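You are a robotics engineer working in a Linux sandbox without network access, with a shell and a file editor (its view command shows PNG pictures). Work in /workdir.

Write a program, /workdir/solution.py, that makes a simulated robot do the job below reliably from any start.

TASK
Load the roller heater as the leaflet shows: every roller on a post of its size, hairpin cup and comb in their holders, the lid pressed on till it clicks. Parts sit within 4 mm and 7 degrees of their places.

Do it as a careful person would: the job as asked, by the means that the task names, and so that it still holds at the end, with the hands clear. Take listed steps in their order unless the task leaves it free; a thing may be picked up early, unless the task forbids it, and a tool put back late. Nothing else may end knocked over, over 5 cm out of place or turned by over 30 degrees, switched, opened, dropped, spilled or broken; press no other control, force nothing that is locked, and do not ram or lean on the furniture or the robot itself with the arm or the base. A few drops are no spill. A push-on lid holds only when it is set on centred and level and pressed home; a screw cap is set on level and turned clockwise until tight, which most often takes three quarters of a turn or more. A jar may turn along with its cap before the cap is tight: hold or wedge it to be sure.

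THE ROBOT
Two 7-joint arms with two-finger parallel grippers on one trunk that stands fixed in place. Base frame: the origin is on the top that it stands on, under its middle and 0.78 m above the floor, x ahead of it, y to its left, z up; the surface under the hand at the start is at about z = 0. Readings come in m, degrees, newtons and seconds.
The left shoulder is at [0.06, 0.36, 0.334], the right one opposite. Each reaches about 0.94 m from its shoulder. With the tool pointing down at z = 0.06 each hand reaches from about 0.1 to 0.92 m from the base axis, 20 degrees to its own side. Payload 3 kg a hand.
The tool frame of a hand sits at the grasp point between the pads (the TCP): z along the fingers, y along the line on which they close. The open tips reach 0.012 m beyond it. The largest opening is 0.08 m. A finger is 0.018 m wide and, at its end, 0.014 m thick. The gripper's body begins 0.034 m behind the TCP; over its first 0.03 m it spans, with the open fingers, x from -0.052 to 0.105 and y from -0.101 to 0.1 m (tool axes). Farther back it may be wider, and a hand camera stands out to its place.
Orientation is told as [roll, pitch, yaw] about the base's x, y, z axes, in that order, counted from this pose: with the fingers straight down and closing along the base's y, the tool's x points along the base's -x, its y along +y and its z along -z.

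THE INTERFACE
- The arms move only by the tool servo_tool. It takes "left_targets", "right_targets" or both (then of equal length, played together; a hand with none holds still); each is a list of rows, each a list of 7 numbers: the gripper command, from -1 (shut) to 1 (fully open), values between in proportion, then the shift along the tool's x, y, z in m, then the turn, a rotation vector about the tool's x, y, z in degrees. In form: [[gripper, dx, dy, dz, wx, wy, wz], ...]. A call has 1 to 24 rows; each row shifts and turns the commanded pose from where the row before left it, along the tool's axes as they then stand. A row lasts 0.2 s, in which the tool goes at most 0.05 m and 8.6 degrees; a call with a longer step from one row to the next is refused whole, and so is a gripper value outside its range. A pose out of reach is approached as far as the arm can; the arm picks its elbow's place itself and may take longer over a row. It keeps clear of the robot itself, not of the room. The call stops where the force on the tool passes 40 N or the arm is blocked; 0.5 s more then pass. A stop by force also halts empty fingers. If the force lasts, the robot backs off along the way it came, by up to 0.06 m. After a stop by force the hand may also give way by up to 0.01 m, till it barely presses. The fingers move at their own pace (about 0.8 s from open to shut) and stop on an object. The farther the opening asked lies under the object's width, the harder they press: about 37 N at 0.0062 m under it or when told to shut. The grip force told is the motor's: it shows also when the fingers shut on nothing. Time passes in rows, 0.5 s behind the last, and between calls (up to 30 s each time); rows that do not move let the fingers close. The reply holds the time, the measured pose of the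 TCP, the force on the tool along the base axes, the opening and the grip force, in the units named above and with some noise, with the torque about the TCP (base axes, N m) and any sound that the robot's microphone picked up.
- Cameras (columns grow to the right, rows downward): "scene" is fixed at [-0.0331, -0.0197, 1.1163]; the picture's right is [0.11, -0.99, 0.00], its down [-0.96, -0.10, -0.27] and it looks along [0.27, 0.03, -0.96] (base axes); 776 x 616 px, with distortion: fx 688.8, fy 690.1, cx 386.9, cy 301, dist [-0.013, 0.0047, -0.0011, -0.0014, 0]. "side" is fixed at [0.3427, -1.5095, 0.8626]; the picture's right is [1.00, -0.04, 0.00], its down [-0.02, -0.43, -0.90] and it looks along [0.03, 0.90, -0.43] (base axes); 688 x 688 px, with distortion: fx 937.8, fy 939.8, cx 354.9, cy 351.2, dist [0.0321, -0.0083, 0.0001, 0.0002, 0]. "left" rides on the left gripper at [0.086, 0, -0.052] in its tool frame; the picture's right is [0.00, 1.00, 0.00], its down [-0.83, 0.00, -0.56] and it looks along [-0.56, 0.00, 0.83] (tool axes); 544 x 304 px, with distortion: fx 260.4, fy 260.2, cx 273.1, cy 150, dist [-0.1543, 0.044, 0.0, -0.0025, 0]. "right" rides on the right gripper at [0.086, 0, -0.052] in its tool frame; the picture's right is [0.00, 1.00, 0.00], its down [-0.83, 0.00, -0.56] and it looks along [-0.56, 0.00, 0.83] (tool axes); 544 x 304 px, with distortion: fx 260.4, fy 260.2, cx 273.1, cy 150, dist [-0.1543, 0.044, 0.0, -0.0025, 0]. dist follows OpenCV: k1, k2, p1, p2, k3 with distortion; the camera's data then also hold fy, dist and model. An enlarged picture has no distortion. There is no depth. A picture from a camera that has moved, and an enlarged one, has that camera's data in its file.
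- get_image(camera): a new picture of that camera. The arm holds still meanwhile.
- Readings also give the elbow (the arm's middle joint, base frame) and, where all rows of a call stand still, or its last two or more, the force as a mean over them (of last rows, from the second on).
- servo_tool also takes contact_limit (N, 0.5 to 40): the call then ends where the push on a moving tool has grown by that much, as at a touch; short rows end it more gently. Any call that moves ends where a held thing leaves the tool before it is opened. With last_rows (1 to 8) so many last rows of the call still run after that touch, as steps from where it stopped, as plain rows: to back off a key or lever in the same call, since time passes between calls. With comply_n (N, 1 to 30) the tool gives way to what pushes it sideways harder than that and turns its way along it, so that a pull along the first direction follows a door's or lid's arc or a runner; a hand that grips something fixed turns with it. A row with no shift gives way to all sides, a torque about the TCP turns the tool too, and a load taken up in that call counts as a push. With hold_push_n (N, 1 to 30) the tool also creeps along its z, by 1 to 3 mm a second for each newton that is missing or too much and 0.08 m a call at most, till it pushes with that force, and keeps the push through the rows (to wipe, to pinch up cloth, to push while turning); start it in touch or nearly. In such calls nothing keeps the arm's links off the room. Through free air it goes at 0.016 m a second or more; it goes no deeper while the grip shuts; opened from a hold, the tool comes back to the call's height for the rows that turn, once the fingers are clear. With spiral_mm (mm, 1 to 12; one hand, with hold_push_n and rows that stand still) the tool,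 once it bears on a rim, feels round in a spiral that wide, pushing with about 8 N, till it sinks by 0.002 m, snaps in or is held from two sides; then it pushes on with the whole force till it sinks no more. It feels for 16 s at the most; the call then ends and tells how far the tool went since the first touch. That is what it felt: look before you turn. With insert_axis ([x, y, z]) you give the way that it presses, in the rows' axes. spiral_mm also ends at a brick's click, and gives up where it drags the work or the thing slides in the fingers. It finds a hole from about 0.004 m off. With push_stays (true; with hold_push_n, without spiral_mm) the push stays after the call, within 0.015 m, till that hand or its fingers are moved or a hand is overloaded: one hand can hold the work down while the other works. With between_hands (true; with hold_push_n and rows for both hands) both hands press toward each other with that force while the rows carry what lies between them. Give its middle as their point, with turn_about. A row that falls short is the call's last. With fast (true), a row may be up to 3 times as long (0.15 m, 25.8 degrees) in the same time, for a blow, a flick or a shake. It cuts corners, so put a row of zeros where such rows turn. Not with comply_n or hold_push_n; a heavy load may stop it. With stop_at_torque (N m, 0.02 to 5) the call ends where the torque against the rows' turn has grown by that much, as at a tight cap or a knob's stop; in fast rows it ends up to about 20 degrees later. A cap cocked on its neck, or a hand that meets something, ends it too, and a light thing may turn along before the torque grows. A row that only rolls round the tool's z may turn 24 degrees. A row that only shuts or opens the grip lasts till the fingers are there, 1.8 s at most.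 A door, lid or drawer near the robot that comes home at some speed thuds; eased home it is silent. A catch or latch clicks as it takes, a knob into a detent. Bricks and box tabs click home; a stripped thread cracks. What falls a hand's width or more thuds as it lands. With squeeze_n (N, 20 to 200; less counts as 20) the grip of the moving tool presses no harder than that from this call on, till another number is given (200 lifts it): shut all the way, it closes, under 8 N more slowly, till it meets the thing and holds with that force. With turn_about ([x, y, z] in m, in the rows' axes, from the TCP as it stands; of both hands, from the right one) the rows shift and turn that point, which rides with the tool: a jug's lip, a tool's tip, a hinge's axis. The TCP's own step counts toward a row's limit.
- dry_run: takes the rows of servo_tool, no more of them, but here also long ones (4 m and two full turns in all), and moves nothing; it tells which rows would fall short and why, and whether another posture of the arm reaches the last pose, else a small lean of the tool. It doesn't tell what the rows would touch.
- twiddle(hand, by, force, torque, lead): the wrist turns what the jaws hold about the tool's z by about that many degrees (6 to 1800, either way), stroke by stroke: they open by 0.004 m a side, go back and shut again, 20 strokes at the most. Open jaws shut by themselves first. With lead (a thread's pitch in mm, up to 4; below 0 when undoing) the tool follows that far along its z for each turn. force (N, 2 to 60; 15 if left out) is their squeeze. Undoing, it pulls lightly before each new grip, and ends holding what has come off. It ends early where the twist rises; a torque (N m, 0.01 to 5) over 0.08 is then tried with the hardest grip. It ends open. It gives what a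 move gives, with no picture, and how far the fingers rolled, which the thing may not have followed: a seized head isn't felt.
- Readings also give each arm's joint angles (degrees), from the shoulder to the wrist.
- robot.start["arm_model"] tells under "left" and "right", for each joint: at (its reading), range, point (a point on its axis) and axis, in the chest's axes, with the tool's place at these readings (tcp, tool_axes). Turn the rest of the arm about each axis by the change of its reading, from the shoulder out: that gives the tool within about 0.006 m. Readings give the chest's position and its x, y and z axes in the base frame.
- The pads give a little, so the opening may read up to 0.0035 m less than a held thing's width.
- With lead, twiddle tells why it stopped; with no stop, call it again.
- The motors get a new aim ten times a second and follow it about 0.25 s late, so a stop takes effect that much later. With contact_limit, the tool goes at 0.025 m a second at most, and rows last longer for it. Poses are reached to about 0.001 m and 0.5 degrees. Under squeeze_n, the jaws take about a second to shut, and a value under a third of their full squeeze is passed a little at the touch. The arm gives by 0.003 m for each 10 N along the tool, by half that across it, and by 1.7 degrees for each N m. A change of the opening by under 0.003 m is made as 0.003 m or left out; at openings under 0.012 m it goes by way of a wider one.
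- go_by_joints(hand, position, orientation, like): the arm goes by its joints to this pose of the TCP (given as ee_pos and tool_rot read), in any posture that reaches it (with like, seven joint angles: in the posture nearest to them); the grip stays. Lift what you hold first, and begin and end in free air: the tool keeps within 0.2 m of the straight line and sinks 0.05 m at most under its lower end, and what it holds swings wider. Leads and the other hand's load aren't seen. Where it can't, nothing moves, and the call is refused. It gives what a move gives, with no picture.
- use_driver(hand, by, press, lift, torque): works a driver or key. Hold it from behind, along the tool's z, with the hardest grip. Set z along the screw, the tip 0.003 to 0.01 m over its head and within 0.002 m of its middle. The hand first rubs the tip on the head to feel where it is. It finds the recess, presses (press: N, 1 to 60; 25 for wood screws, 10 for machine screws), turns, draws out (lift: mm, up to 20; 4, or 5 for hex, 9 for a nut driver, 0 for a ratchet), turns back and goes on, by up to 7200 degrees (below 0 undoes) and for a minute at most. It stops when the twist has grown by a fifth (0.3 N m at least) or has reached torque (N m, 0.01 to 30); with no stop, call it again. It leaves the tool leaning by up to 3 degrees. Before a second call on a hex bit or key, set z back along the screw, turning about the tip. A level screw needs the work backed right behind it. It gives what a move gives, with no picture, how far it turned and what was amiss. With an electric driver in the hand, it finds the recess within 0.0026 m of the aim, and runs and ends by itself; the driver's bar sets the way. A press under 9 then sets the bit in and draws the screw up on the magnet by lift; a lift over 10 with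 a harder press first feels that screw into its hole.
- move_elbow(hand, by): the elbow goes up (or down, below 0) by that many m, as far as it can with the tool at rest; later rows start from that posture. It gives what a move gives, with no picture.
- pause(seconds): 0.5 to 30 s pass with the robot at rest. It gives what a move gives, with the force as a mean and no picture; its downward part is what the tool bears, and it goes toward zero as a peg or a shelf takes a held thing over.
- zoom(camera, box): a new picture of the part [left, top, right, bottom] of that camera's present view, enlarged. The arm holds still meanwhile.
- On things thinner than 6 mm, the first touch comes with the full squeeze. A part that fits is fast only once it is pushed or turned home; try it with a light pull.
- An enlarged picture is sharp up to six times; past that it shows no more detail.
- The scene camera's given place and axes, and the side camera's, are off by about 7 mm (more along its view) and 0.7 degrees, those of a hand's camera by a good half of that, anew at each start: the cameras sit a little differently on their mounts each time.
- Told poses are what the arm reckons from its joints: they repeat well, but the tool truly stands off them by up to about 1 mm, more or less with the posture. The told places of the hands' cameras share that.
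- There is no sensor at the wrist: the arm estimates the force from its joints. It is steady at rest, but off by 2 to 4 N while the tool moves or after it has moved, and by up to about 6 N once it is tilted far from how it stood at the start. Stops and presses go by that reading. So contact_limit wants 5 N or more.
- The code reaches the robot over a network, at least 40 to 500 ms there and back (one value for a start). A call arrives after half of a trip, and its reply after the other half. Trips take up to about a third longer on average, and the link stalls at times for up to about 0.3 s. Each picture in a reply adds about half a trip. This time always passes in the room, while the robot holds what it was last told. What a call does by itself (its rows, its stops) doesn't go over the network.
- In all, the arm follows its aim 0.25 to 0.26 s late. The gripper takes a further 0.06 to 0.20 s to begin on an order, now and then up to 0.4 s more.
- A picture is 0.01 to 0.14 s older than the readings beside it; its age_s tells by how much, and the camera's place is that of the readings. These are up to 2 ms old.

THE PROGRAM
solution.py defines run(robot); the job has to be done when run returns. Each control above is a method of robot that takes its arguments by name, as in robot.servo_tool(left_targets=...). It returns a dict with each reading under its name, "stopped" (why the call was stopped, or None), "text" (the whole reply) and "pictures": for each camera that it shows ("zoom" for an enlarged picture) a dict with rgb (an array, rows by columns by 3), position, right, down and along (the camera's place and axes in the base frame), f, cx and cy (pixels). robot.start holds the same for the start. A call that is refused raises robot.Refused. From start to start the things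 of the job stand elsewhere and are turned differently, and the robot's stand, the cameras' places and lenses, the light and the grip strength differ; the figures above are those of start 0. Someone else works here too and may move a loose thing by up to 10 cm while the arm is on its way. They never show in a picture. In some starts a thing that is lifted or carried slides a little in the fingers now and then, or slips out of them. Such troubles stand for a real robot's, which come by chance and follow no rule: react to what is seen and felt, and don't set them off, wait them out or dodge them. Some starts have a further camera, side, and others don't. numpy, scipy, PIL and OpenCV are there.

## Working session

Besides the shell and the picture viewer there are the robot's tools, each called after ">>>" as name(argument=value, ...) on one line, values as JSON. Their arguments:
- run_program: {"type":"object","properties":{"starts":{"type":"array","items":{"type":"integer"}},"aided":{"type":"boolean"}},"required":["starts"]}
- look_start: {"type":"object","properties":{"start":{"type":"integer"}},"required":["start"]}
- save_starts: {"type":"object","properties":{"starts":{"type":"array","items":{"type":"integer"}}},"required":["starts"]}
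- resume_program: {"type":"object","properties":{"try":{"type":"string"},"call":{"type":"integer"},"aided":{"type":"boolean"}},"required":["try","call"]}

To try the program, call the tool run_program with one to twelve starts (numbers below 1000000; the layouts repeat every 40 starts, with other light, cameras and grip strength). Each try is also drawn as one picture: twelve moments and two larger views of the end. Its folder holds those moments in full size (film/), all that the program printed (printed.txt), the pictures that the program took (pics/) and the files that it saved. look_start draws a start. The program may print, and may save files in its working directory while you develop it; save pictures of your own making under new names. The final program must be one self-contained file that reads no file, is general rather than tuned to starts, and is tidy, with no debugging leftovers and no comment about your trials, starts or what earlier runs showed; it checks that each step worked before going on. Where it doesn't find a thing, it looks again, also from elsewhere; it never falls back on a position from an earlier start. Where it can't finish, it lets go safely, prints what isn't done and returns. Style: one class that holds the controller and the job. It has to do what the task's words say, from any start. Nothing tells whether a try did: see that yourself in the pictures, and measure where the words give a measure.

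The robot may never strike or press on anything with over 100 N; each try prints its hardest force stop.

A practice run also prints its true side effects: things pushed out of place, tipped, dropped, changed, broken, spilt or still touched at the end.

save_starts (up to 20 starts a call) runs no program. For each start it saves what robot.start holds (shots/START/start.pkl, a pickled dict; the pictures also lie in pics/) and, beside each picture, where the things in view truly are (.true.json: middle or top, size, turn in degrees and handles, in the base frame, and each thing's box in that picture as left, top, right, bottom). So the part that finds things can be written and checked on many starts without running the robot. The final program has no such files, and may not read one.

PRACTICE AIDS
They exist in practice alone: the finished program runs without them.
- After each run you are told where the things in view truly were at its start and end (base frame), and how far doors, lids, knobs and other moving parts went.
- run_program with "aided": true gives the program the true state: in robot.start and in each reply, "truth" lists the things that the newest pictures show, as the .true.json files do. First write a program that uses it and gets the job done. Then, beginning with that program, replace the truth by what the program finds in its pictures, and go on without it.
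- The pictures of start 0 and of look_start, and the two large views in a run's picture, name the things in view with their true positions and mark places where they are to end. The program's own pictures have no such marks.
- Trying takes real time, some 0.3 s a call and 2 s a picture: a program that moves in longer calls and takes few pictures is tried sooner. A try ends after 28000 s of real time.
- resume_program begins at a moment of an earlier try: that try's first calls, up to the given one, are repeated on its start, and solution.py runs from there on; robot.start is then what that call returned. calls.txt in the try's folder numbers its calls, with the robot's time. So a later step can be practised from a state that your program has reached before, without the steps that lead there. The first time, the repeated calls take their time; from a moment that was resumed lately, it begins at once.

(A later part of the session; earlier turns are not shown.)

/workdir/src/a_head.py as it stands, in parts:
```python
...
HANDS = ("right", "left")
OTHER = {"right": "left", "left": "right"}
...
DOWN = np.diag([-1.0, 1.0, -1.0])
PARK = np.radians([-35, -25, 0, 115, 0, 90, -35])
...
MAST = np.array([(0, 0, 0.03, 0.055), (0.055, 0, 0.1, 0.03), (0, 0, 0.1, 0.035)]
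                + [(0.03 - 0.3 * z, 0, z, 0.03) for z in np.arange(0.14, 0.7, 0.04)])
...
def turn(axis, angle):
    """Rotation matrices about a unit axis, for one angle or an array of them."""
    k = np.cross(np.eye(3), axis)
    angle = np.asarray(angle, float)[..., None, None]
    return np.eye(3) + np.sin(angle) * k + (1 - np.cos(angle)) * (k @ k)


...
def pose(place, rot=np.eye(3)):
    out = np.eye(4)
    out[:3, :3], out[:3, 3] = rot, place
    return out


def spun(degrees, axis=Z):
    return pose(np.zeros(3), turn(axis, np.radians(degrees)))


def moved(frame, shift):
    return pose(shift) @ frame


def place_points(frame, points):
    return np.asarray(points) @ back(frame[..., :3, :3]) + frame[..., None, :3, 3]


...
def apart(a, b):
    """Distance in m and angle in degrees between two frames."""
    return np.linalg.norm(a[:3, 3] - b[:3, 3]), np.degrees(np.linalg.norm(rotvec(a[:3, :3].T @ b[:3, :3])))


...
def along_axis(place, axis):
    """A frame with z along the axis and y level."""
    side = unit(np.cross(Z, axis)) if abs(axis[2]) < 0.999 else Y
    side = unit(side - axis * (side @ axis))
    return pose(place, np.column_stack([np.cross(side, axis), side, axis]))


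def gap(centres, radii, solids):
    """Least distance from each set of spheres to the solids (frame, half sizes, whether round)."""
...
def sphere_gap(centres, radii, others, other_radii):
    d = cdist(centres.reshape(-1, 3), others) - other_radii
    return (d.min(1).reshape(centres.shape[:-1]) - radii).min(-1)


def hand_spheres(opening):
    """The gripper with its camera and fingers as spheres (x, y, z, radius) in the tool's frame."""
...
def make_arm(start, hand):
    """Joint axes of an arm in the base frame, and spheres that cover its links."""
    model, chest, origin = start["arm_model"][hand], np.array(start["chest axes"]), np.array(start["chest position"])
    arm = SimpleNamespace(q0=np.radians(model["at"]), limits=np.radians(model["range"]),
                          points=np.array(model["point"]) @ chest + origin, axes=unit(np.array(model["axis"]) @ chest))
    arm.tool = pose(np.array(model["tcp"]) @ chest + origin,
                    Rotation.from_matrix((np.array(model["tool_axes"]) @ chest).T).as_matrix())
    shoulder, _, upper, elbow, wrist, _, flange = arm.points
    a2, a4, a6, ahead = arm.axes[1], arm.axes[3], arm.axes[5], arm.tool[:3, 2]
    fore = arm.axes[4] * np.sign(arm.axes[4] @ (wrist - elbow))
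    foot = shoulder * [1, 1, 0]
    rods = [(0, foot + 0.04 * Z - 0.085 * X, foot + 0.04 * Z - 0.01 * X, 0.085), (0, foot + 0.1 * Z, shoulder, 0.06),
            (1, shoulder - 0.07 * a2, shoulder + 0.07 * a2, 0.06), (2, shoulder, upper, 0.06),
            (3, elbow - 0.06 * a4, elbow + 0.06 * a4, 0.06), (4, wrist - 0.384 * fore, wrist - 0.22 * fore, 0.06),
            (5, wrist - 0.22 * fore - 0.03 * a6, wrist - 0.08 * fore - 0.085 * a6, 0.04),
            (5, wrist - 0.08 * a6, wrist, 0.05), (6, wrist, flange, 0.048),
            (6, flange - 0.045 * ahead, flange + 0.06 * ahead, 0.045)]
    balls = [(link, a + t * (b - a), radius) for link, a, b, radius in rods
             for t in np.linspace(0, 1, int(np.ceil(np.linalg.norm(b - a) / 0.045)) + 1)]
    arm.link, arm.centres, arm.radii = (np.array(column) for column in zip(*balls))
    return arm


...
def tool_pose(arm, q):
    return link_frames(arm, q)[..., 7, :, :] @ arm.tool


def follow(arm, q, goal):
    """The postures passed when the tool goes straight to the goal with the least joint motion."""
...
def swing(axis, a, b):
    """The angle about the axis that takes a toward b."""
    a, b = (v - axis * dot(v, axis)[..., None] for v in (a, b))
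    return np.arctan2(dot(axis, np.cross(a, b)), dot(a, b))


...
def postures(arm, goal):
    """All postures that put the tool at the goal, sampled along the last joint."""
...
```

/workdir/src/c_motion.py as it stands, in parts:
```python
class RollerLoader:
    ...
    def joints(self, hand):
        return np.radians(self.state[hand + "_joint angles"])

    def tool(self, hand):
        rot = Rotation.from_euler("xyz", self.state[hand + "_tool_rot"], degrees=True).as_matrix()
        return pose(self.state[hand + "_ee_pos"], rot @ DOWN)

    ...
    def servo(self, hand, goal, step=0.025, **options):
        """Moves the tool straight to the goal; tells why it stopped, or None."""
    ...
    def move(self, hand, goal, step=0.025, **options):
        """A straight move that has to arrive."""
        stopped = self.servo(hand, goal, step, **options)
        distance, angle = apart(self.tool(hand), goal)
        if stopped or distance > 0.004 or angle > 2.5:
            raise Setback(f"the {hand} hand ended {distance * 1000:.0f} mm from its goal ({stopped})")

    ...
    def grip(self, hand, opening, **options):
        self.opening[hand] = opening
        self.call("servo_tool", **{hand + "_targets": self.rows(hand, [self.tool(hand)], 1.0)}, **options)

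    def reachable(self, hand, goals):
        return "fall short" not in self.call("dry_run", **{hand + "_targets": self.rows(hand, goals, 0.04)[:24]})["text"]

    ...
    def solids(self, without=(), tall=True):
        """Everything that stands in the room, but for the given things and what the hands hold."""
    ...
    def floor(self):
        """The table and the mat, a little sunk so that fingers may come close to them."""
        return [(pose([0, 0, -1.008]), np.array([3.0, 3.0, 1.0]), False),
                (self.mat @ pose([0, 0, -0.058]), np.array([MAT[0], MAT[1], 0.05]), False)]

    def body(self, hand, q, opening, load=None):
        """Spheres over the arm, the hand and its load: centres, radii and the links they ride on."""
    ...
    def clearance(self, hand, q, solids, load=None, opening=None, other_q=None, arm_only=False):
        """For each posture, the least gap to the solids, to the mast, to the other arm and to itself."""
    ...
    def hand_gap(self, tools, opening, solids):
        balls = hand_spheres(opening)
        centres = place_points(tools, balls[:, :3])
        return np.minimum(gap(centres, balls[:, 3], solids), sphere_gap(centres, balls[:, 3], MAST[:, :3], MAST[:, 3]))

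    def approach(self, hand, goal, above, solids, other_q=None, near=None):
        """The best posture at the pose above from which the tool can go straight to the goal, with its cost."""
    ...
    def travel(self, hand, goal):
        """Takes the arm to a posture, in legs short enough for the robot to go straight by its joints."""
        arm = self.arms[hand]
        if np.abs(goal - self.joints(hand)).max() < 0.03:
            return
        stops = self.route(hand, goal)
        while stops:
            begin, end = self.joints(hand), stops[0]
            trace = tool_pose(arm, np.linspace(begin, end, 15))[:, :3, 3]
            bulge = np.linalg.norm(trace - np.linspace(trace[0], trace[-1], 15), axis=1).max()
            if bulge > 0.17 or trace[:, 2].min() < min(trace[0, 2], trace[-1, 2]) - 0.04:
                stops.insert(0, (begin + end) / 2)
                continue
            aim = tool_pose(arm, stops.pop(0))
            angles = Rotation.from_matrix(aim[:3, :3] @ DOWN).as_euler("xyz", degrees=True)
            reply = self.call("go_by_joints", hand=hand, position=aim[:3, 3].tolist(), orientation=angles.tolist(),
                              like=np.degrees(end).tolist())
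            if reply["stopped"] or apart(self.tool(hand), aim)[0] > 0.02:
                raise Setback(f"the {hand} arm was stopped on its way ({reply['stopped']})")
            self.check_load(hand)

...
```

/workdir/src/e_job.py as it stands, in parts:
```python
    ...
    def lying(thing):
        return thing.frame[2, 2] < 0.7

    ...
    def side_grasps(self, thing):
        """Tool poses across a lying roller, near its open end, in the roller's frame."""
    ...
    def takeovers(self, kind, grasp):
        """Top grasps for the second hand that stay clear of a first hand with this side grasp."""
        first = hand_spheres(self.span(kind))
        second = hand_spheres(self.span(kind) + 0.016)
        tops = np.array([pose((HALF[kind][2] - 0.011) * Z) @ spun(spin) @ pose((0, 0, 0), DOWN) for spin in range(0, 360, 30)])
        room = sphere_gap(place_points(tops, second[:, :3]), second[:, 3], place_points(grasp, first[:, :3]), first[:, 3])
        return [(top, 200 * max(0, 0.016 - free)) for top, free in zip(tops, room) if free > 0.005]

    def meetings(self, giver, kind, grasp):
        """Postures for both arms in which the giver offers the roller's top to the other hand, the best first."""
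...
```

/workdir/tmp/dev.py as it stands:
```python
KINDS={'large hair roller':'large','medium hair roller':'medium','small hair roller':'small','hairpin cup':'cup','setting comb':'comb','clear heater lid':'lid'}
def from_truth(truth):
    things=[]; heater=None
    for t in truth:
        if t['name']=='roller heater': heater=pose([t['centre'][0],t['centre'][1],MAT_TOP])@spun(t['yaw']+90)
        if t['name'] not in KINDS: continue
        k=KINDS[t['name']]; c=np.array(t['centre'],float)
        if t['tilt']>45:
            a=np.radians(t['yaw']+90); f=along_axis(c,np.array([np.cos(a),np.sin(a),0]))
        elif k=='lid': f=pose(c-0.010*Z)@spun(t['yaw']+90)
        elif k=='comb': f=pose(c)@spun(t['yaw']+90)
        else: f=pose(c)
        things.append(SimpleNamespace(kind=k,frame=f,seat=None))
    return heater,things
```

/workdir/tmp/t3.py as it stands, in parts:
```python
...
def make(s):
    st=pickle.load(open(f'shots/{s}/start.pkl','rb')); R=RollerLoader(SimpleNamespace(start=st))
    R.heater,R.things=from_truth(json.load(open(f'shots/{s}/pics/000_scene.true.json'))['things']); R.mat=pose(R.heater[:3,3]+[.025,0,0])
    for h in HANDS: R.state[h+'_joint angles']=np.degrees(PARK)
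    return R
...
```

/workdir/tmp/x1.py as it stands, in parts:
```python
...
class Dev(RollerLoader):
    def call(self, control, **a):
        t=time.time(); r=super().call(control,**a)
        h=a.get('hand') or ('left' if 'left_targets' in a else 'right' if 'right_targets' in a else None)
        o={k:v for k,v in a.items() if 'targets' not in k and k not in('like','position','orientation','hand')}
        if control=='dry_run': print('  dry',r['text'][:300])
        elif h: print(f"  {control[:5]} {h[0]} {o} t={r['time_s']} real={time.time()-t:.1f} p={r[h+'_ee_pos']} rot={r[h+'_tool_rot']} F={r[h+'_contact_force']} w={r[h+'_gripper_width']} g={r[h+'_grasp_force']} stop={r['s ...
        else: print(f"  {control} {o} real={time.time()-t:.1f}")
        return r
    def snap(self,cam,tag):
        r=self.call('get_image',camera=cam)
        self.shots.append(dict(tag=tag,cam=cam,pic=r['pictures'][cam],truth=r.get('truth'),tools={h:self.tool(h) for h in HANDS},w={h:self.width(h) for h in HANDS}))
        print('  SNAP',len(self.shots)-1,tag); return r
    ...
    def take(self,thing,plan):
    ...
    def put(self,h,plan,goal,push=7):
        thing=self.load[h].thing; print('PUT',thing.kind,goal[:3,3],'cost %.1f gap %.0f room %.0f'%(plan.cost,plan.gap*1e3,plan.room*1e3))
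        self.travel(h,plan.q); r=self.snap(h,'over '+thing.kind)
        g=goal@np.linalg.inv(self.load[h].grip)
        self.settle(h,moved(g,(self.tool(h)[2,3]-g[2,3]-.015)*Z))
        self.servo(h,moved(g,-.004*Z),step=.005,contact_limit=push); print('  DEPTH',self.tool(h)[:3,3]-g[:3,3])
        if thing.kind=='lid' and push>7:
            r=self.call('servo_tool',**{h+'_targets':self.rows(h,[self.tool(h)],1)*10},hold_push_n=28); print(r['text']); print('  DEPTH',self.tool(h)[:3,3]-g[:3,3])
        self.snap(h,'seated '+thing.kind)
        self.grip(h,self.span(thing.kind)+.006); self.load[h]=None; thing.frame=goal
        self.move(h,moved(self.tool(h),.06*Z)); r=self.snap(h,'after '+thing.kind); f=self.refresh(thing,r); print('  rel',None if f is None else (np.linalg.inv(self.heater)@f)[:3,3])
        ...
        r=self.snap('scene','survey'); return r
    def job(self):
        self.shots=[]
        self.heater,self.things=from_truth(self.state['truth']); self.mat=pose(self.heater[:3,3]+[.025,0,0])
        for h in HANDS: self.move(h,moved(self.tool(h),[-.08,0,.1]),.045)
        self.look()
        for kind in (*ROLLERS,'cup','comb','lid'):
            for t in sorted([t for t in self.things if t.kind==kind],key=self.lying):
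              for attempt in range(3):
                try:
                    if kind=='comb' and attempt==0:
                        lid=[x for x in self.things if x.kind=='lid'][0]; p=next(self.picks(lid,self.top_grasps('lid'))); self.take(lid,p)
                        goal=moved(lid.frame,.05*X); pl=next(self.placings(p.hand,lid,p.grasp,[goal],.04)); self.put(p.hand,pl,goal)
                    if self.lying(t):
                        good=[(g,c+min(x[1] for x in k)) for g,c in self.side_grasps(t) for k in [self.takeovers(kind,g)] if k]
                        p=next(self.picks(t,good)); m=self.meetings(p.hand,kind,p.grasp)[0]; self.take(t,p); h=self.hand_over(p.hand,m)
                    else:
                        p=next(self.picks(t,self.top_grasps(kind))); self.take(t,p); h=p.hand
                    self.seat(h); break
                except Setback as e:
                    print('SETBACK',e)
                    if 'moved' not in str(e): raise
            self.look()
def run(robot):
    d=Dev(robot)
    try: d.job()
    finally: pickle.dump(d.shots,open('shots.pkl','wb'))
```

```bash
cd /workdir; python3 - <<'EOF'
s=open('tmp/x1.py').read()
open('tmp/xdev.py','w').write(s[:s.index('    def job(self):')])
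EOF
cat > tmp/x2.py <<'EOF'
    def gbj(self,h,q,tag):
        aim=tool_pose(self.arms[h],q); ang=Rotation.from_matrix(aim[:3,:3]@DOWN).as_euler('xyz',degrees=True)
        c=self.clearance(h,np.linspace(self.joints(h),q,30),self.solids()+self.floor())
        print('GBJ',tag,aim[:3,3],'q',np.degrees(q).round(),'my clearance end %.0f min %.0f'%(c[-1]*1e3,c.min()*1e3))
        try:
            r=self.call('go_by_joints',hand=h,position=aim[:3,3].tolist(),orientation=ang.tolist(),like=np.degrees(q).tolist()); print('    ok dq',np.degrees(self.joints(h)-q).round(1)); return True
        except Setback as e: print('    ',e); return False
    def job(self):
        self.shots=[]
        self.heater,self.things=from_truth(self.state['truth']); self.mat=pose(self.heater[:3,3]+[.025,0,0])
        for h in HANDS: self.move(h,moved(self.tool(h),[-.08,0,.1]),.045)
        for h in HANDS: self.travel(h,PARK)
        h='left'; S=self.solids()+self.floor()
        def post(p,yaw,pitch=0):
            g=pose(p)@spun(yaw)@pose((0,0,0),DOWN)@spun(pitch,Y); return self.approach(h,g,g,S,PARK).q
        self.travel(h,post([.4,0,.25],-60))
        for p,yaw in (([.26,-.1,.17],-75),([.26,-.2,.17],-75),([.26,-.25,.25],-75),([.26,-.25,.17],-75),([.26,-.3,.2],-60),([.3,-.35,.2],-60),([.35,-.25,.15],-75),([.17,-.16,.2],0),([.17,-.16,.13],0),([.17,-.06,.13],180),([.17,-.2,.13],180)):
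            try: self.gbj(h,post(p,yaw),'')
            except Exception as e: print('no posture',p,repr(e))
        self.travel(h,post([.35,0,.25],-60))
        print('SERVO persistence')
        g=self.tool(h)
        for d in ([0,0,0],[0,0,0],[.001,0,0],[.001,0,0],[.001,0,0],[0,0,0],[-.001,0,0],[-.001,0,0],[-.001,0,0],[0,0,.02],[0,0,0],[0,0,-.02],[0,0,0],[.0003,0,0],[.0003,0,0],[.0003,0,0]):
            self.call('servo_tool',left_targets=[[1,*d,0,0,0]]); print('   ',d,(np.linalg.inv(g)@self.tool(h))[:3,3]*1e3)
        self.travel(h,PARK)
        t=[t for t in self.things if self.lying(t)][0]; G=self.side_grasps(t)
        for lean,cam,giver in ((0,-1,'left'),(9,-1,'right'),(-18,1,'left'),(-18,-1,'right')):
            g=[g for g,c in G if abs(np.degrees(np.arcsin(-g[2,2]))-lean)<1 and g[2,0]*cam>0][0]
            M=self.meetings(giver,'medium',g); print('MEETING',lean,cam,giver,len(M))
            if not M: continue
            m=M[0]; b=OTHER[giver]
            try:
                self.grip(giver,.032); self.grip(b,.048); self.travel(giver,m.offer.low); self.travel(b,m.take.q)
                f=self.tool(giver)@np.linalg.inv(g); first=hand_spheres(.032); second=hand_spheres(.048)
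                for sp in range(0,360,30):
                    top=pose(.02*Z)@spun(sp)@pose((0,0,0),DOWN)
                    print('  spin',sp,'my gap %.0f'%(1e3*sphere_gap(place_points(top,second[:,:3]),second[:,3],place_points(g,first[:,:3]),first[:,3])),'turn %.0f'%apart(top,m.top)[1],end='')
                    self.reachable(b,[f@top@pose(-.07*Z),f@top]) if apart(top,m.top)[1]<100 else print()
                self.servo(b,f@m.top,contact_limit=8); print('reached',apart(self.tool(b),f@m.top)); self.snap('side','meet'); self.servo(b,m.take.above)
            except Setback as e: print('SETBACK',e)
            for x in (b,giver): self.travel(x,PARK)
def run(robot):
    d=Dev(robot)
    try: d.job()
    finally: pickle.dump(d.shots,open('shots.pkl','wb'))
EOF
cat src/a_head.py src/c_motion.py src/e_job.py tmp/dev.py tmp/xdev.py tmp/x2.py > solution.py
```

```text
(no output)
```

>>> run_program(starts=[7], aided=true)

```text
start 7: the program ran to its end; ended at 144 s after 85 calls; force stops 0; side effects: none; picture: runs/009_start7/film.png
truly, at the start (base frame, m): roller heater middle [0.345, 0.09, 0.052], turned -90.0 degrees; large hair roller middle [0.26, -0.249, 0.04], turned -90.0 degrees; large hair roller middle [0.332, -0.105, 0.04], turned -90.0 degrees; large hair roller middle [0.404, -0.177, 0.04], turned -90.0 degrees; large hair roller middle [0.476, -0.105, 0.04], turned -90.0 degrees; medium hair roller middle [0.26, -0.105, 0.04], turned -90.0 degrees; medium hair roller middle [0.172, -0.159, 0.016], turned 80.0 degrees; medium hair roller middle [0.476, -0.177, 0.04], turned -90.0 degrees; small hair roller middle [0.26, -0.177, 0.04], turned -90.0 degrees; small hair roller middle [0.195, -0.298, 0.031], turned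 8.0 degrees; small hair roller middle [0.404, -0.105, 0.04], turned -90.0 degrees; hairpin cup middle [0.404, -0.249, 0.032], turned -90.0 degrees; setting comb middle [0.26, 0.37, 0.029], turned -90.0 degrees; clear heater lid middle [0.405, 0.392, 0.062], turned -90.0 degrees; leaflet middle [0.66, 0.09, 0.133], turned -90.0 degrees; iron heat dial middle [0.495, -0.435, 0.085], turned to 0.0 degrees (shut 0.0, open 270.0)
truly, at the end (base frame, m): roller heater middle [0.345, 0.09, 0.052], turned -90.0 degrees; large hair roller middle [0.26, -0.249, 0.04], turned -90.0 degrees; large hair roller middle [0.332, -0.105, 0.04], turned -90.0 degrees; large hair roller middle [0.404, -0.177, 0.04], turned -90.0 degrees; large hair roller middle [0.476, -0.105, 0.04], turned -90.0 degrees; medium hair roller middle [0.26, -0.105, 0.04], turned -90.0 degrees; medium hair roller middle [0.172, -0.159, 0.016], turned 80.0 degrees; medium hair roller middle [0.476, -0.177, 0.04], turned -90.0 degrees; small hair roller middle [0.26, -0.177, 0.04], turned -90.0 degrees; small hair roller middle [0.195, -0.298, 0.031], turned 8.0 degrees; small hair roller middle [0.404, -0.105, 0.04], turned -90.0 degrees; hairpin cup middle [0.404, -0.249, 0.032], turned -90.0 degrees; setting comb middle [0.26, 0.37, 0.029], turned -90.0 degrees; clear heater lid middle [0.405, 0.392, 0.062], turned -90.0 degrees; case lid middle [0.639, -0.8, 0.282], turned to 102.0 degrees (shut 0.0, open 102.0)
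truly, parts that move: iron heat dial turns from 0 (shut) to 270 (open) degrees: 0 at the start, 0 to 0 on the way, 0 at the end; case lid turns from 0 (shut) to 102 (open) degrees: 102 at the start, 102 to 102 on the way, 102 at the end
4 g=0.1 stop=None []
  go_by r {} t=109.3 real=1.0 p=[0.3985, -0.5968, 0.6301] rot=[-0.1, -0.1, 0.2] F=[1.1, -0.6, -1.3] w=0.0319 g=0.0 stop=None []
  go_by r {} t=111.6 real=1.2 p=[0.5386, -0.1704, 0.3934] rot=[-5.2, 13.1, 74.4] F=[1.6, -0.6, -1.3] w=0.0319 g=0.1 stop=None []
  go_by r {} t=114.0 real=1.4 p=[0.1353, 0.1307, 0.2223] rot=[-2.7, 6.8, 157.1] F=[1.8, 1.1, -2.3] w=0.0319 g=0.1 stop=None []
  go_by r {} t=117.0 real=1.9 p=[0.3755, -0.0144, 0.2919] rot=[-0.1, -49.1, 89.9] F=[1.5, 0.6, -3.0] w=0.0319 g=0.0 stop=None []
  go_by r {} t=118.7 real=0.9 p=[0.3744, -0.0146, 0.1925] rot=[-0.1, -49.1, 89.9] F=[0.2, -0.4, -0.9] w=0.0319 g=0.0 stop=None []
  go_by l {} t=121.8 real=1.8 p=[0.3748, 0.0771, 0.2459] rot=[-55.4, 25.5, 16.8] F=[-1.8, -0.9, 2.0] w=0.0484 g=0.2 stop=None []
  spin 0 my gap 13 turn 60  dry every row is in reach
  spin 30 my gap 13 turn 90  dry every row is in reach
  spin 60 my gap 20 turn 120
  spin 90 my gap 20 turn 150
  spin 120 my gap 20 turn 180
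  spin 150 my gap 13 turn 150
  spin 180 my gap 13 turn 120
  spin 210 my gap 13 turn 90  dry every row is in reach
  spin 240 my gap 20 turn 60  dry every row is in reach
  spin 270 my gap 20 turn 30  dry every row is in reach
  spin 300 my gap 20 turn 0  dry every row is in reach
  spin 330 my gap 13 turn 30  dry every row is in reach
  servo l {'contact_limit': 8} t=127.5 real=2.0 p=[0.3752, 0.0174, 0.2103] rot=[-54.9, 25.3, 16.4] F=[-1.7, 0.0, 1.9] w=0.0484 g=0.1 stop=None []
reached (np.float64(0.0007556136326501682), np.float64(0.3338964046594473))
  get_image {'camera': 'side'} real=0.9
  SNAP 1 meet
  servo l {} t=129.4 real=1.0 p=[0.3752, 0.0775, 0.2463] rot=[-55.5, 25.4, 16.4] F=[-2.0, -0.8, 1.7] w=0.0484 g=0.1 stop=None []
  go_by l {} t=133.2 real=2.5 p=[0.3995, 0.5967, 0.5302] rot=[0.0, 0.0, 0.1] F=[-1.4, 0.7, -0.2] w=0.0484 g=0.1 stop=None []
  go_by r {} t=135.2 real=1.1 p=[0.3753, -0.015, 0.2926] rot=[-0.1, -48.8, 89.9] F=[2.1, -2.3, -3.1] w=0.0319 g=0.0 stop=None []
  go_by r {} t=137.4 real=1.4 p=[0.7178, -0.2365, 0.4232] rot=[-14.2, -38.3, 53.6] F=[0.9, 0.5, -0.4] w=0.0319 g=0.1 stop=None []
  go_by r {} t=139.7 real=1.8 p=[0.6346, -0.3377, 0.9276] rot=[-67.0, -53.0, 62.7] F=[4.3, 2.0, -2.6] w=0.0319 g=0.0 stop=None []
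  go_by r {} t=142.2 real=1.6 p=[0.398, -0.597, 0.6304] rot=[-0.1, 0.0, 0.2] F=[1.3, 1.4, -1.6] w=0.0319 g=0.0 stop=None []
  go_by r {} t=143.8 real=1.0 p=[0.3983, -0.5974, 0.5305] rot=[-0.1, 0.0, -0.1] F=[-0.5, -0.2, 0.8] w=0.0319 g=0.0 stop=None []
```

```bash
cd /workdir; sed -E 's/ rot=.*stop=/ stop=/' runs/009_start7/printed.txt | cut -c1-330 | grep -v 'get_image\|servo l {} t=[3-6]' | sed -n 5,150p
```

```text
  go_by l {} t=12.6 real=3.0 p=[0.4004, 0.0005, 0.2506] stop=None []
GBJ  [ 0.26 -0.1   0.17] q [ 60.   7.   6. 137.  -1.  36.  -8.] my clearance end 87 min 87
  go_by l {} t=14.2 real=1.0 p=[0.2604, -0.1002, 0.1699] stop=None []
    ok dq [ 4.4 -0.1 -4.3  0.1  0.4 -0.2 -0.1]
GBJ  [ 0.26 -0.2   0.17] q [ 64.  20.   6. 117.  -3.  43.  -3.] my clearance end 53 min 53
  go_by l {} t=15.8 real=1.2 p=[0.2603, -0.2006, 0.1707] stop=None []
    ok dq [-1.9  0.   2.  -0.1 -1.3  0.1  1.1]
GBJ  [ 0.26 -0.25  0.25] q [ 70.  21.   2. 103.  -1.  56.  -3.] my clearance end 7 min 7
     go_by_joints was refused: it found no way there; nothing moved
GBJ  [ 0.26 -0.25  0.17] q [ 48.  30.  26. 106. -17.  49.   7.] my clearance end 29 min 29
  go_by l {} t=17.7 real=1.0 p=[0.2604, -0.2496, 0.1705] stop=None []
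    ok dq [-0.2 -0.1  0.1 -0.  -0.1  0.1  0.1]
GBJ  [ 0.26 -0.3   0.2 ] q [ 36.  43.  47.  91. -35.  62.  32.] my clearance end 25 min 13
  go_by l {} t=19.3 real=1.0 p=[0.2606, -0.2998, 0.1995] stop=None []
    ok dq [ 1.2 -1.  -1.9  0.4  1.4 -0.9 -0.8]
GBJ  [ 0.3  -0.35  0.2 ] q [ 37.  61.  59.  69. -51.  76.  32.] my clearance end 40 min 24
  go_by l {} t=21.1 real=1.3 p=[0.3008, -0.3494, 0.1997] stop=None []
    ok dq [ 1.2 -1.6 -3.   0.1  2.9 -1.1 -0.9]
GBJ  [ 0.35 -0.25  0.15] q [59. 34.  6. 97. -5. 49. -8.] my clearance end 67 min 1
  go_by l {} t=23.5 real=1.5 p=[0.3507, -0.2501, 0.1502] stop=None []
    ok dq [-1.   0.1  1.  -0.2 -0.6  0.2  0.3]
GBJ  [ 0.17 -0.16  0.2 ] q [ 84.   8.  -6. 130.   1.  42.  77.] my clearance end 21 min 17
  go_by l {} t=26.5 real=1.8 p=[0.1697, -0.1596, 0.2002] stop=None []
    ok dq [-0.4 -0.2  0.4  0.3 -0.2 -0.3  0.3]
GBJ  [ 0.17 -0.16  0.13] q [ 80.  16.  -2. 131.   1.  33.  77.] my clearance end 49 min 21
  go_by l {} t=27.7 real=1.0 p=[0.1704, -0.1591, 0.1305] stop=None []
    ok dq [ 2.  -0.2 -2.   0.2  1.  -0.2 -0.7]
GBJ  [ 0.17 -0.06  0.13] q [  53.    4.   22.  150.   -3.   26. -102.] my clearance end 58 min 48
  go_by l {} t=32.9 real=3.2 p=[0.1704, -0.0597, 0.1304] stop=None []
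    ok dq [ 2.9 -0.2 -2.8  0.1  0.5 -0.1 -0.5]
GBJ  [ 0.17 -0.2   0.13] q [  82.   21.   -3.  123.    2.   36. -102.] my clearance end 33 min 33
     go_by_joints was refused: it found no way there; nothing moved
  go_by l {} t=36.5 real=1.9 p=[0.3505, 0.0001, 0.2498] stop=None []
SERVO persistence
    [0, 0, 0] [ 0.0134 -0.2232  0.1   ]
    [0, 0, 0] [ 0.0134 -0.2232  0.1   ]
    [0.001, 0, 0] [ 1.3526 -0.1428 -0.2   ]
    [0.001, 0, 0] [2.3419 0.5438 0.    ]
    [0.001, 0, 0] [ 2.7553 -0.3722  0.1   ]
    [0, 0, 0] [ 2.7053 -0.2856  0.1   ]
    [-0.001, 0, 0] [ 2.7053 -0.2856  0.1   ]
    [-0.001, 0, 0] [ 1.366 -0.366 -0.3  ]
    [-0.001, 0, 0] [-0.1866  0.1232 -0.3   ]
    [0, 0, 0.02] [-0.1366  0.0366 19.2   ]
    [0, 0, 0] [ 0.1366 -0.0366 19.2   ]
    [0, 0, -0.02] [ 0.3232 -0.1598 -0.3   ]
    [0, 0, 0] [ 0.4098 -0.1098  0.    ]
    [0.0003, 0, 0] [ 0.4098 -0.1098  0.    ]
    [0.0003, 0, 0] [ 0.4098 -0.1098  0.    ]
    [0.0003, 0, 0] [ 0.3232 -0.1598  0.    ]
  go_by l {} t=56.2 real=2.4 p=[0.3986, 0.5974, 0.5316] stop=None []
MEETING 0 -1 left 0
MEETING 9 -1 right 0
MEETING -18 1 left 58
  servo r {} t=63.0 real=1.1 p=[0.3987, -0.5972, 0.5306] stop=None []
  go_by l {} t=64.9 real=1.0 p=[0.3992, 0.5975, 0.6308] stop=None []
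  go_by l {} t=67.8 real=1.7 p=[0.4621, 0.2034, 0.2155] stop=None []
  go_by l {} t=69.6 real=1.4 p=[0.3802, 0.0885, 0.1332] stop=None []
  go_by l {} t=71.5 real=1.1 p=[0.3814, 0.0104, 0.2892] stop=None []
  go_by l {} t=73.0 real=0.8 p=[0.3804, 0.0102, 0.1892] stop=None []
  go_by r {} t=75.4 real=1.7 p=[0.5873, -0.4258, 0.4184] stop=None []
  go_by r {} t=78.0 real=1.5 p=[0.3436, -0.0539, 0.2642] stop=None []
  spin 0 my gap -14 turn 150
  spin 30 my gap 11 turn 180
  spin 60 my gap 4 turn 150
  spin 90 my gap -11 turn 120
  spin 120 my gap 4 turn 90  dry every row is in reach
  spin 150 my gap 13 turn 60  dry every row is in reach
  spin 180 my gap 13 turn 30  dry every row is in reach
  spin 210 my gap 13 turn 0  dry every row is in reach
  spin 240 my gap 4 turn 30  dry every row is in reach
  spin 270 my gap -11 turn 60  dry every row is in reach
  spin 300 my gap 4 turn 90  dry every row is in reach
  spin 330 my gap 11 turn 120
  servo r {'contact_limit': 8} t=83.7 real=2.1 p=[0.3675, -0.0117, 0.2146] stop=None []
reached (np.float64(0.0003237681852010436), np.float64(0.35016371690330583))
  SNAP 0 meet
  servo r {} t=85.5 real=0.9 p=[0.3438, -0.0548, 0.265] stop=None []
  go_by r {} t=88.0 real=1.4 p=[0.585, -0.4259, 0.4134] stop=None []
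  go_by r {} t=90.3 real=1.4 p=[0.398, -0.5973, 0.5307] stop=None []
  go_by l {} t=92.0 real=1.0 p=[0.3813, 0.0105, 0.2904] stop=None []
  go_by l {} t=94.1 real=1.2 p=[0.2512, -0.0007, 0.1977] stop=None []
  go_by l {} t=96.0 real=1.2 p=[0.2098, -0.0094, 0.2836] stop=None []
  go_by l {} t=98.3 real=1.7 p=[0.483, 0.2424, 0.3816] stop=None []
  go_by l {} t=100.5 real=1.3 p=[0.3982, 0.5974, 0.6309] stop=None []
  go_by l {} t=102.1 real=0.9 p=[0.3989, 0.5977, 0.5311] stop=None []
MEETING -18 -1 right 140
  servo r {} t=106.3 real=2.2 p=[0.3983, -0.5973, 0.5305] stop=None []
  servo l {} t=107.5 real=0.7 p=[0.3989, 0.5978, 0.5313] stop=None []
  go_by r {} t=109.3 real=1.0 p=[0.3985, -0.5968, 0.6301] stop=None []
  go_by r {} t=111.6 real=1.2 p=[0.5386, -0.1704, 0.3934] stop=None []
  go_by r {} t=114.0 real=1.4 p=[0.1353, 0.1307, 0.2223] stop=None []
  go_by r {} t=117.0 real=1.9 p=[0.3755, -0.0144, 0.2919] stop=None []
  go_by r {} t=118.7 real=0.9 p=[0.3744, -0.0146, 0.1925] stop=None []
  go_by l {} t=121.8 real=1.8 p=[0.3748, 0.0771, 0.2459] stop=None []
  spin 0 my gap 13 turn 60  dry every row is in reach
  spin 30 my gap 13 turn 90  dry every row is in reach
  spin 60 my gap 20 turn 120
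  spin 90 my gap 20 turn 150
  spin 120 my gap 20 turn 180
  spin 150 my gap 13 turn 150
  spin 180 my gap 13 turn 120
  spin 210 my gap 13 turn 90  dry every row is in reach
  spin 240 my gap 20 turn 60  dry every row is in reach
  spin 270 my gap 20 turn 30  dry every row is in reach
  spin 300 my gap 20 turn 0  dry every row is in reach
  spin 330 my gap 13 turn 30  dry every row is in reach
  servo l {'contact_limit': 8} t=127.5 real=2.0 p=[0.3752, 0.0174, 0.2103] stop=None []
reached (np.float64(0.0007556136326501682), np.float64(0.3338964046594473))
  SNAP 1 meet
  servo l {} t=129.4 real=1.0 p=[0.3752, 0.0775, 0.2463] stop=None []
  go_by l {} t=133.2 real=2.5 p=[0.3995, 0.5967, 0.5302] stop=None []
  go_by r {} t=135.2 real=1.1 p=[0.3753, -0.015, 0.2926] stop=None []
  go_by r {} t=137.4 real=1.4 p=[0.7178, -0.2365, 0.4232] stop=None []
  go_by r {} t=139.7 real=1.8 p=[0.6346, -0.3377, 0.9276] stop=None []
  go_by r {} t=142.2 real=1.6 p=[0.398, -0.597, 0.6304] stop=None []
  go_by r {} t=143.8 real=1.0 p=[0.3983, -0.5974, 0.5305] stop=None []
```

```bash
cd /workdir; cat > tmp/t4.py <<'EOF'
import sys; sys.argv=sys.argv[:1]; __name__='x'; exec(open('tmp/t3.py').read())
R=make(7)
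def pairs(q):
    q=np.radians(q); c,r,l=R.body('left',q,.08); m,mr,ml=R.body('right',PARK,.08)
    D=cdist(c,m)-r[:,None]-mr; out=[]
    for a in range(3,8):
        for b in range(0,4):
            d=D[l==a][:,ml==b].min()
            if d<.07: out.append(f'{a}-{b}:{d*1e3:.0f}')
    D=cdist(c,MAST[:,:3])-r[:,None]-MAST[:,3]
    for a in range(2,8):
        if D[l==a].min()<.08: out.append(f'{a}-mast:{D[l==a].min()*1e3:.0f}')
    return ' '.join(out)
a=R.arms['left']; q=np.radians([71,39,1,106,-1,36,-3]); h=np.degrees(follow(a,q,moved(tool_pose(a,q),.11*Z))[-1])
for tag,q in (('REF',[70,21,2,103,-1,56,-3]),('REF',[82,21,-3,123,2,36,-102]),('REF',h),('ok',[62,20,8,117,-4,43,-2]),('ok',[48,30,26,106,-17,49,7]),('ok',[37,42,45,91,-34,61,31]),('ok',[38,59,56,69,-48,75,31]),('ok',[84,8,-6,130,1,42,77]),('ok',[82,16,-4,131,2,33,77])):
    print(tag,np.round(q),pairs(q))
t=[t for t in R.things if R.lying(t)][0]; G=R.side_grasps(t)
g=[g for g,c in G if abs(g[2,2])<.01 and g[2,0]<0][0]
giver='left'; side=-Y; solids=R.solids()+R.floor()
axis=turn(np.cross(Z,side),np.radians(45))@Z
frame=along_axis(np.array([.375,0,.24]),axis); frame=frame@spun(np.degrees(swing(axis,frame[:3,:3]@g[:3,2],-Z)))
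o=R.approach(giver,frame@g,frame@g@pose(-.06*Z),solids,PARK); print(R.hand_gap(o.goal,.04,solids))
for top,c in R.takeovers('medium',g):
    q=postures(R.arms['right'],frame@top); print(len(q),R.clearance('right',q,solids,None,.04,o.low,True).max() if len(q) else None)
EOF
python3 tmp/t4.py
```

```text
REF [ 70  21   2 103  -1  56  -3] 5-1:63 6-1:61 7-0:69 7-1:8
REF [  82   21   -3  123    2   36 -102] 5-1:64 6-1:32 7-0:51 7-1:60
REF [ 71.  27.   1. 107.  -1.  47.  -3.] 5-1:22 6-1:64 7-0:69 7-1:31
ok [ 62  20   8 117  -4  43  -2] 7-1:57
ok [ 48  30  26 106 -17  49   7] 5-1:43 6-1:67 7-1:33
ok [ 37  42  45  91 -34  61  31] 5-1:35 6-1:60 7-0:57 7-1:30 7-2:69
ok [ 38  59  56  69 -48  75  31] 5-1:39
ok [ 84   8  -6 130   1  42  77] 6-1:54 7-1:21
ok [ 82  16  -4 131   2  33  77] 6-1:64 7-1:48
0.09281769230217045
63 -0.0036274703509473205
67 -0.00362267358567539
79 -0.0036141184099244827
70 -0.0035954337324740487
76 -0.0035903831492938437
76 -0.003590371732448014
68 -0.003595358784090702
80 -0.0036040890387456642
62 -0.0036231458676757866
63 -0.003627186021892867
```

```bash
cd /workdir; cat >> tmp/t4.py <<'EOF'
c,r,l=R.body('right',q[:1],.04); m,mr,ml=R.body('left',o.low,.08)
print([round(float(gap(c[:,l==k],r[l==k],solids)[0]),3) for k in range(8)],[round(float(sphere_gap(c[:,l==k],r[l==k],m,mr)[0]),3) for k in range(8)])
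print(R.arms['right'].points,R.arms['right'].tool, c[0,l==6])
EOF
python3 tmp/t4.py | tail -22
```

```text
80 -0.0036040890387456642
62 -0.0036231458676757866
63 -0.003627186021892867
[-0.037, 0.202, 0.205, 0.339, 0.324, 0.153, 0.149, 0.138] [0.386, 0.322, 0.39, 0.424, 0.327, 0.165, -0.004, -0.007]
[[ 0.06  -0.36   0.334]
 [ 0.06  -0.36   0.334]
 [ 0.021 -0.362  0.648]
 [ 0.103 -0.359  0.658]
 [ 0.485 -0.346  0.565]
 [ 0.485 -0.346  0.565]
 [ 0.573 -0.343  0.458]] [[-1.    -0.    -0.001  0.572]
 [-0.     1.    -0.    -0.343]
 [ 0.001 -0.    -1.     0.358]
 [ 0.     0.     0.     1.   ]] [[ 0.456 -0.184  0.377]
 [ 0.436 -0.159  0.364]
 [ 0.416 -0.135  0.351]
 [ 0.395 -0.11   0.338]
 [ 0.375 -0.085  0.325]
 [ 0.375 -0.117  0.357]
 [ 0.375 -0.092  0.332]
 [ 0.375 -0.067  0.307]
 [ 0.375 -0.042  0.282]]
```

```bash
cd /workdir; python3 - <<'EOF'
s=open('/workdir/src/a_head.py').read()
s=s.replace("""    foot = shoulder * [1, 1, 0]
""","""    flange = flange + ahead * (ahead @ (wrist - flange))
    foot = shoulder * [1, 1, 0]
""")
s=s.replace("(6, flange - 0.045 * ahead, flange + 0.06 * ahead, 0.045)]","(6, flange - 0.04 * ahead, flange + 0.08 * ahead, 0.045)]")
open('/workdir/src/a_head.py','w').write(s)
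EOF
python3 tmp/t4.py | head -22
```

```text
REF [ 70  21   2 103  -1  56  -3] 5-1:63 6-1:68 7-0:69 7-1:8
REF [  82   21   -3  123    2   36 -102] 5-1:64 6-1:16 7-0:51 7-1:60
REF [ 71.  27.   1. 107.  -1.  47.  -3.] 5-1:22 6-1:62 7-0:69 7-1:31
ok [ 62  20   8 117  -4  43  -2] 7-1:57
ok [ 48  30  26 106 -17  49   7] 5-1:43 6-1:65 7-1:33
ok [ 37  42  45  91 -34  61  31] 5-1:35 6-1:61 7-0:57 7-1:30 7-2:69
ok [ 38  59  56  69 -48  75  31] 5-1:39
ok [ 84   8  -6 130   1  42  77] 6-1:54 7-1:21
ok [ 82  16  -4 131   2  33  77] 6-1:51 7-1:48
0.09281769230217045
63 0.07831443828134577
67 0.07831774850517684
79 0.07832491456854315
70 0.0783327082803201
76 0.07834875678262399
76 0.07835012602156843
68 0.07834674398469854
80 0.07833950673993154
62 0.07832169902377348
63 0.07831588078544327
[-0.037, 0.202, 0.205, 0.339, 0.324, 0.153, 0.155, 0.138] [0.386, 0.322, 0.39, 0.424, 0.327, 0.165, 0.078, 0.019]
[[ 0.06  -0.36   0.334]
```

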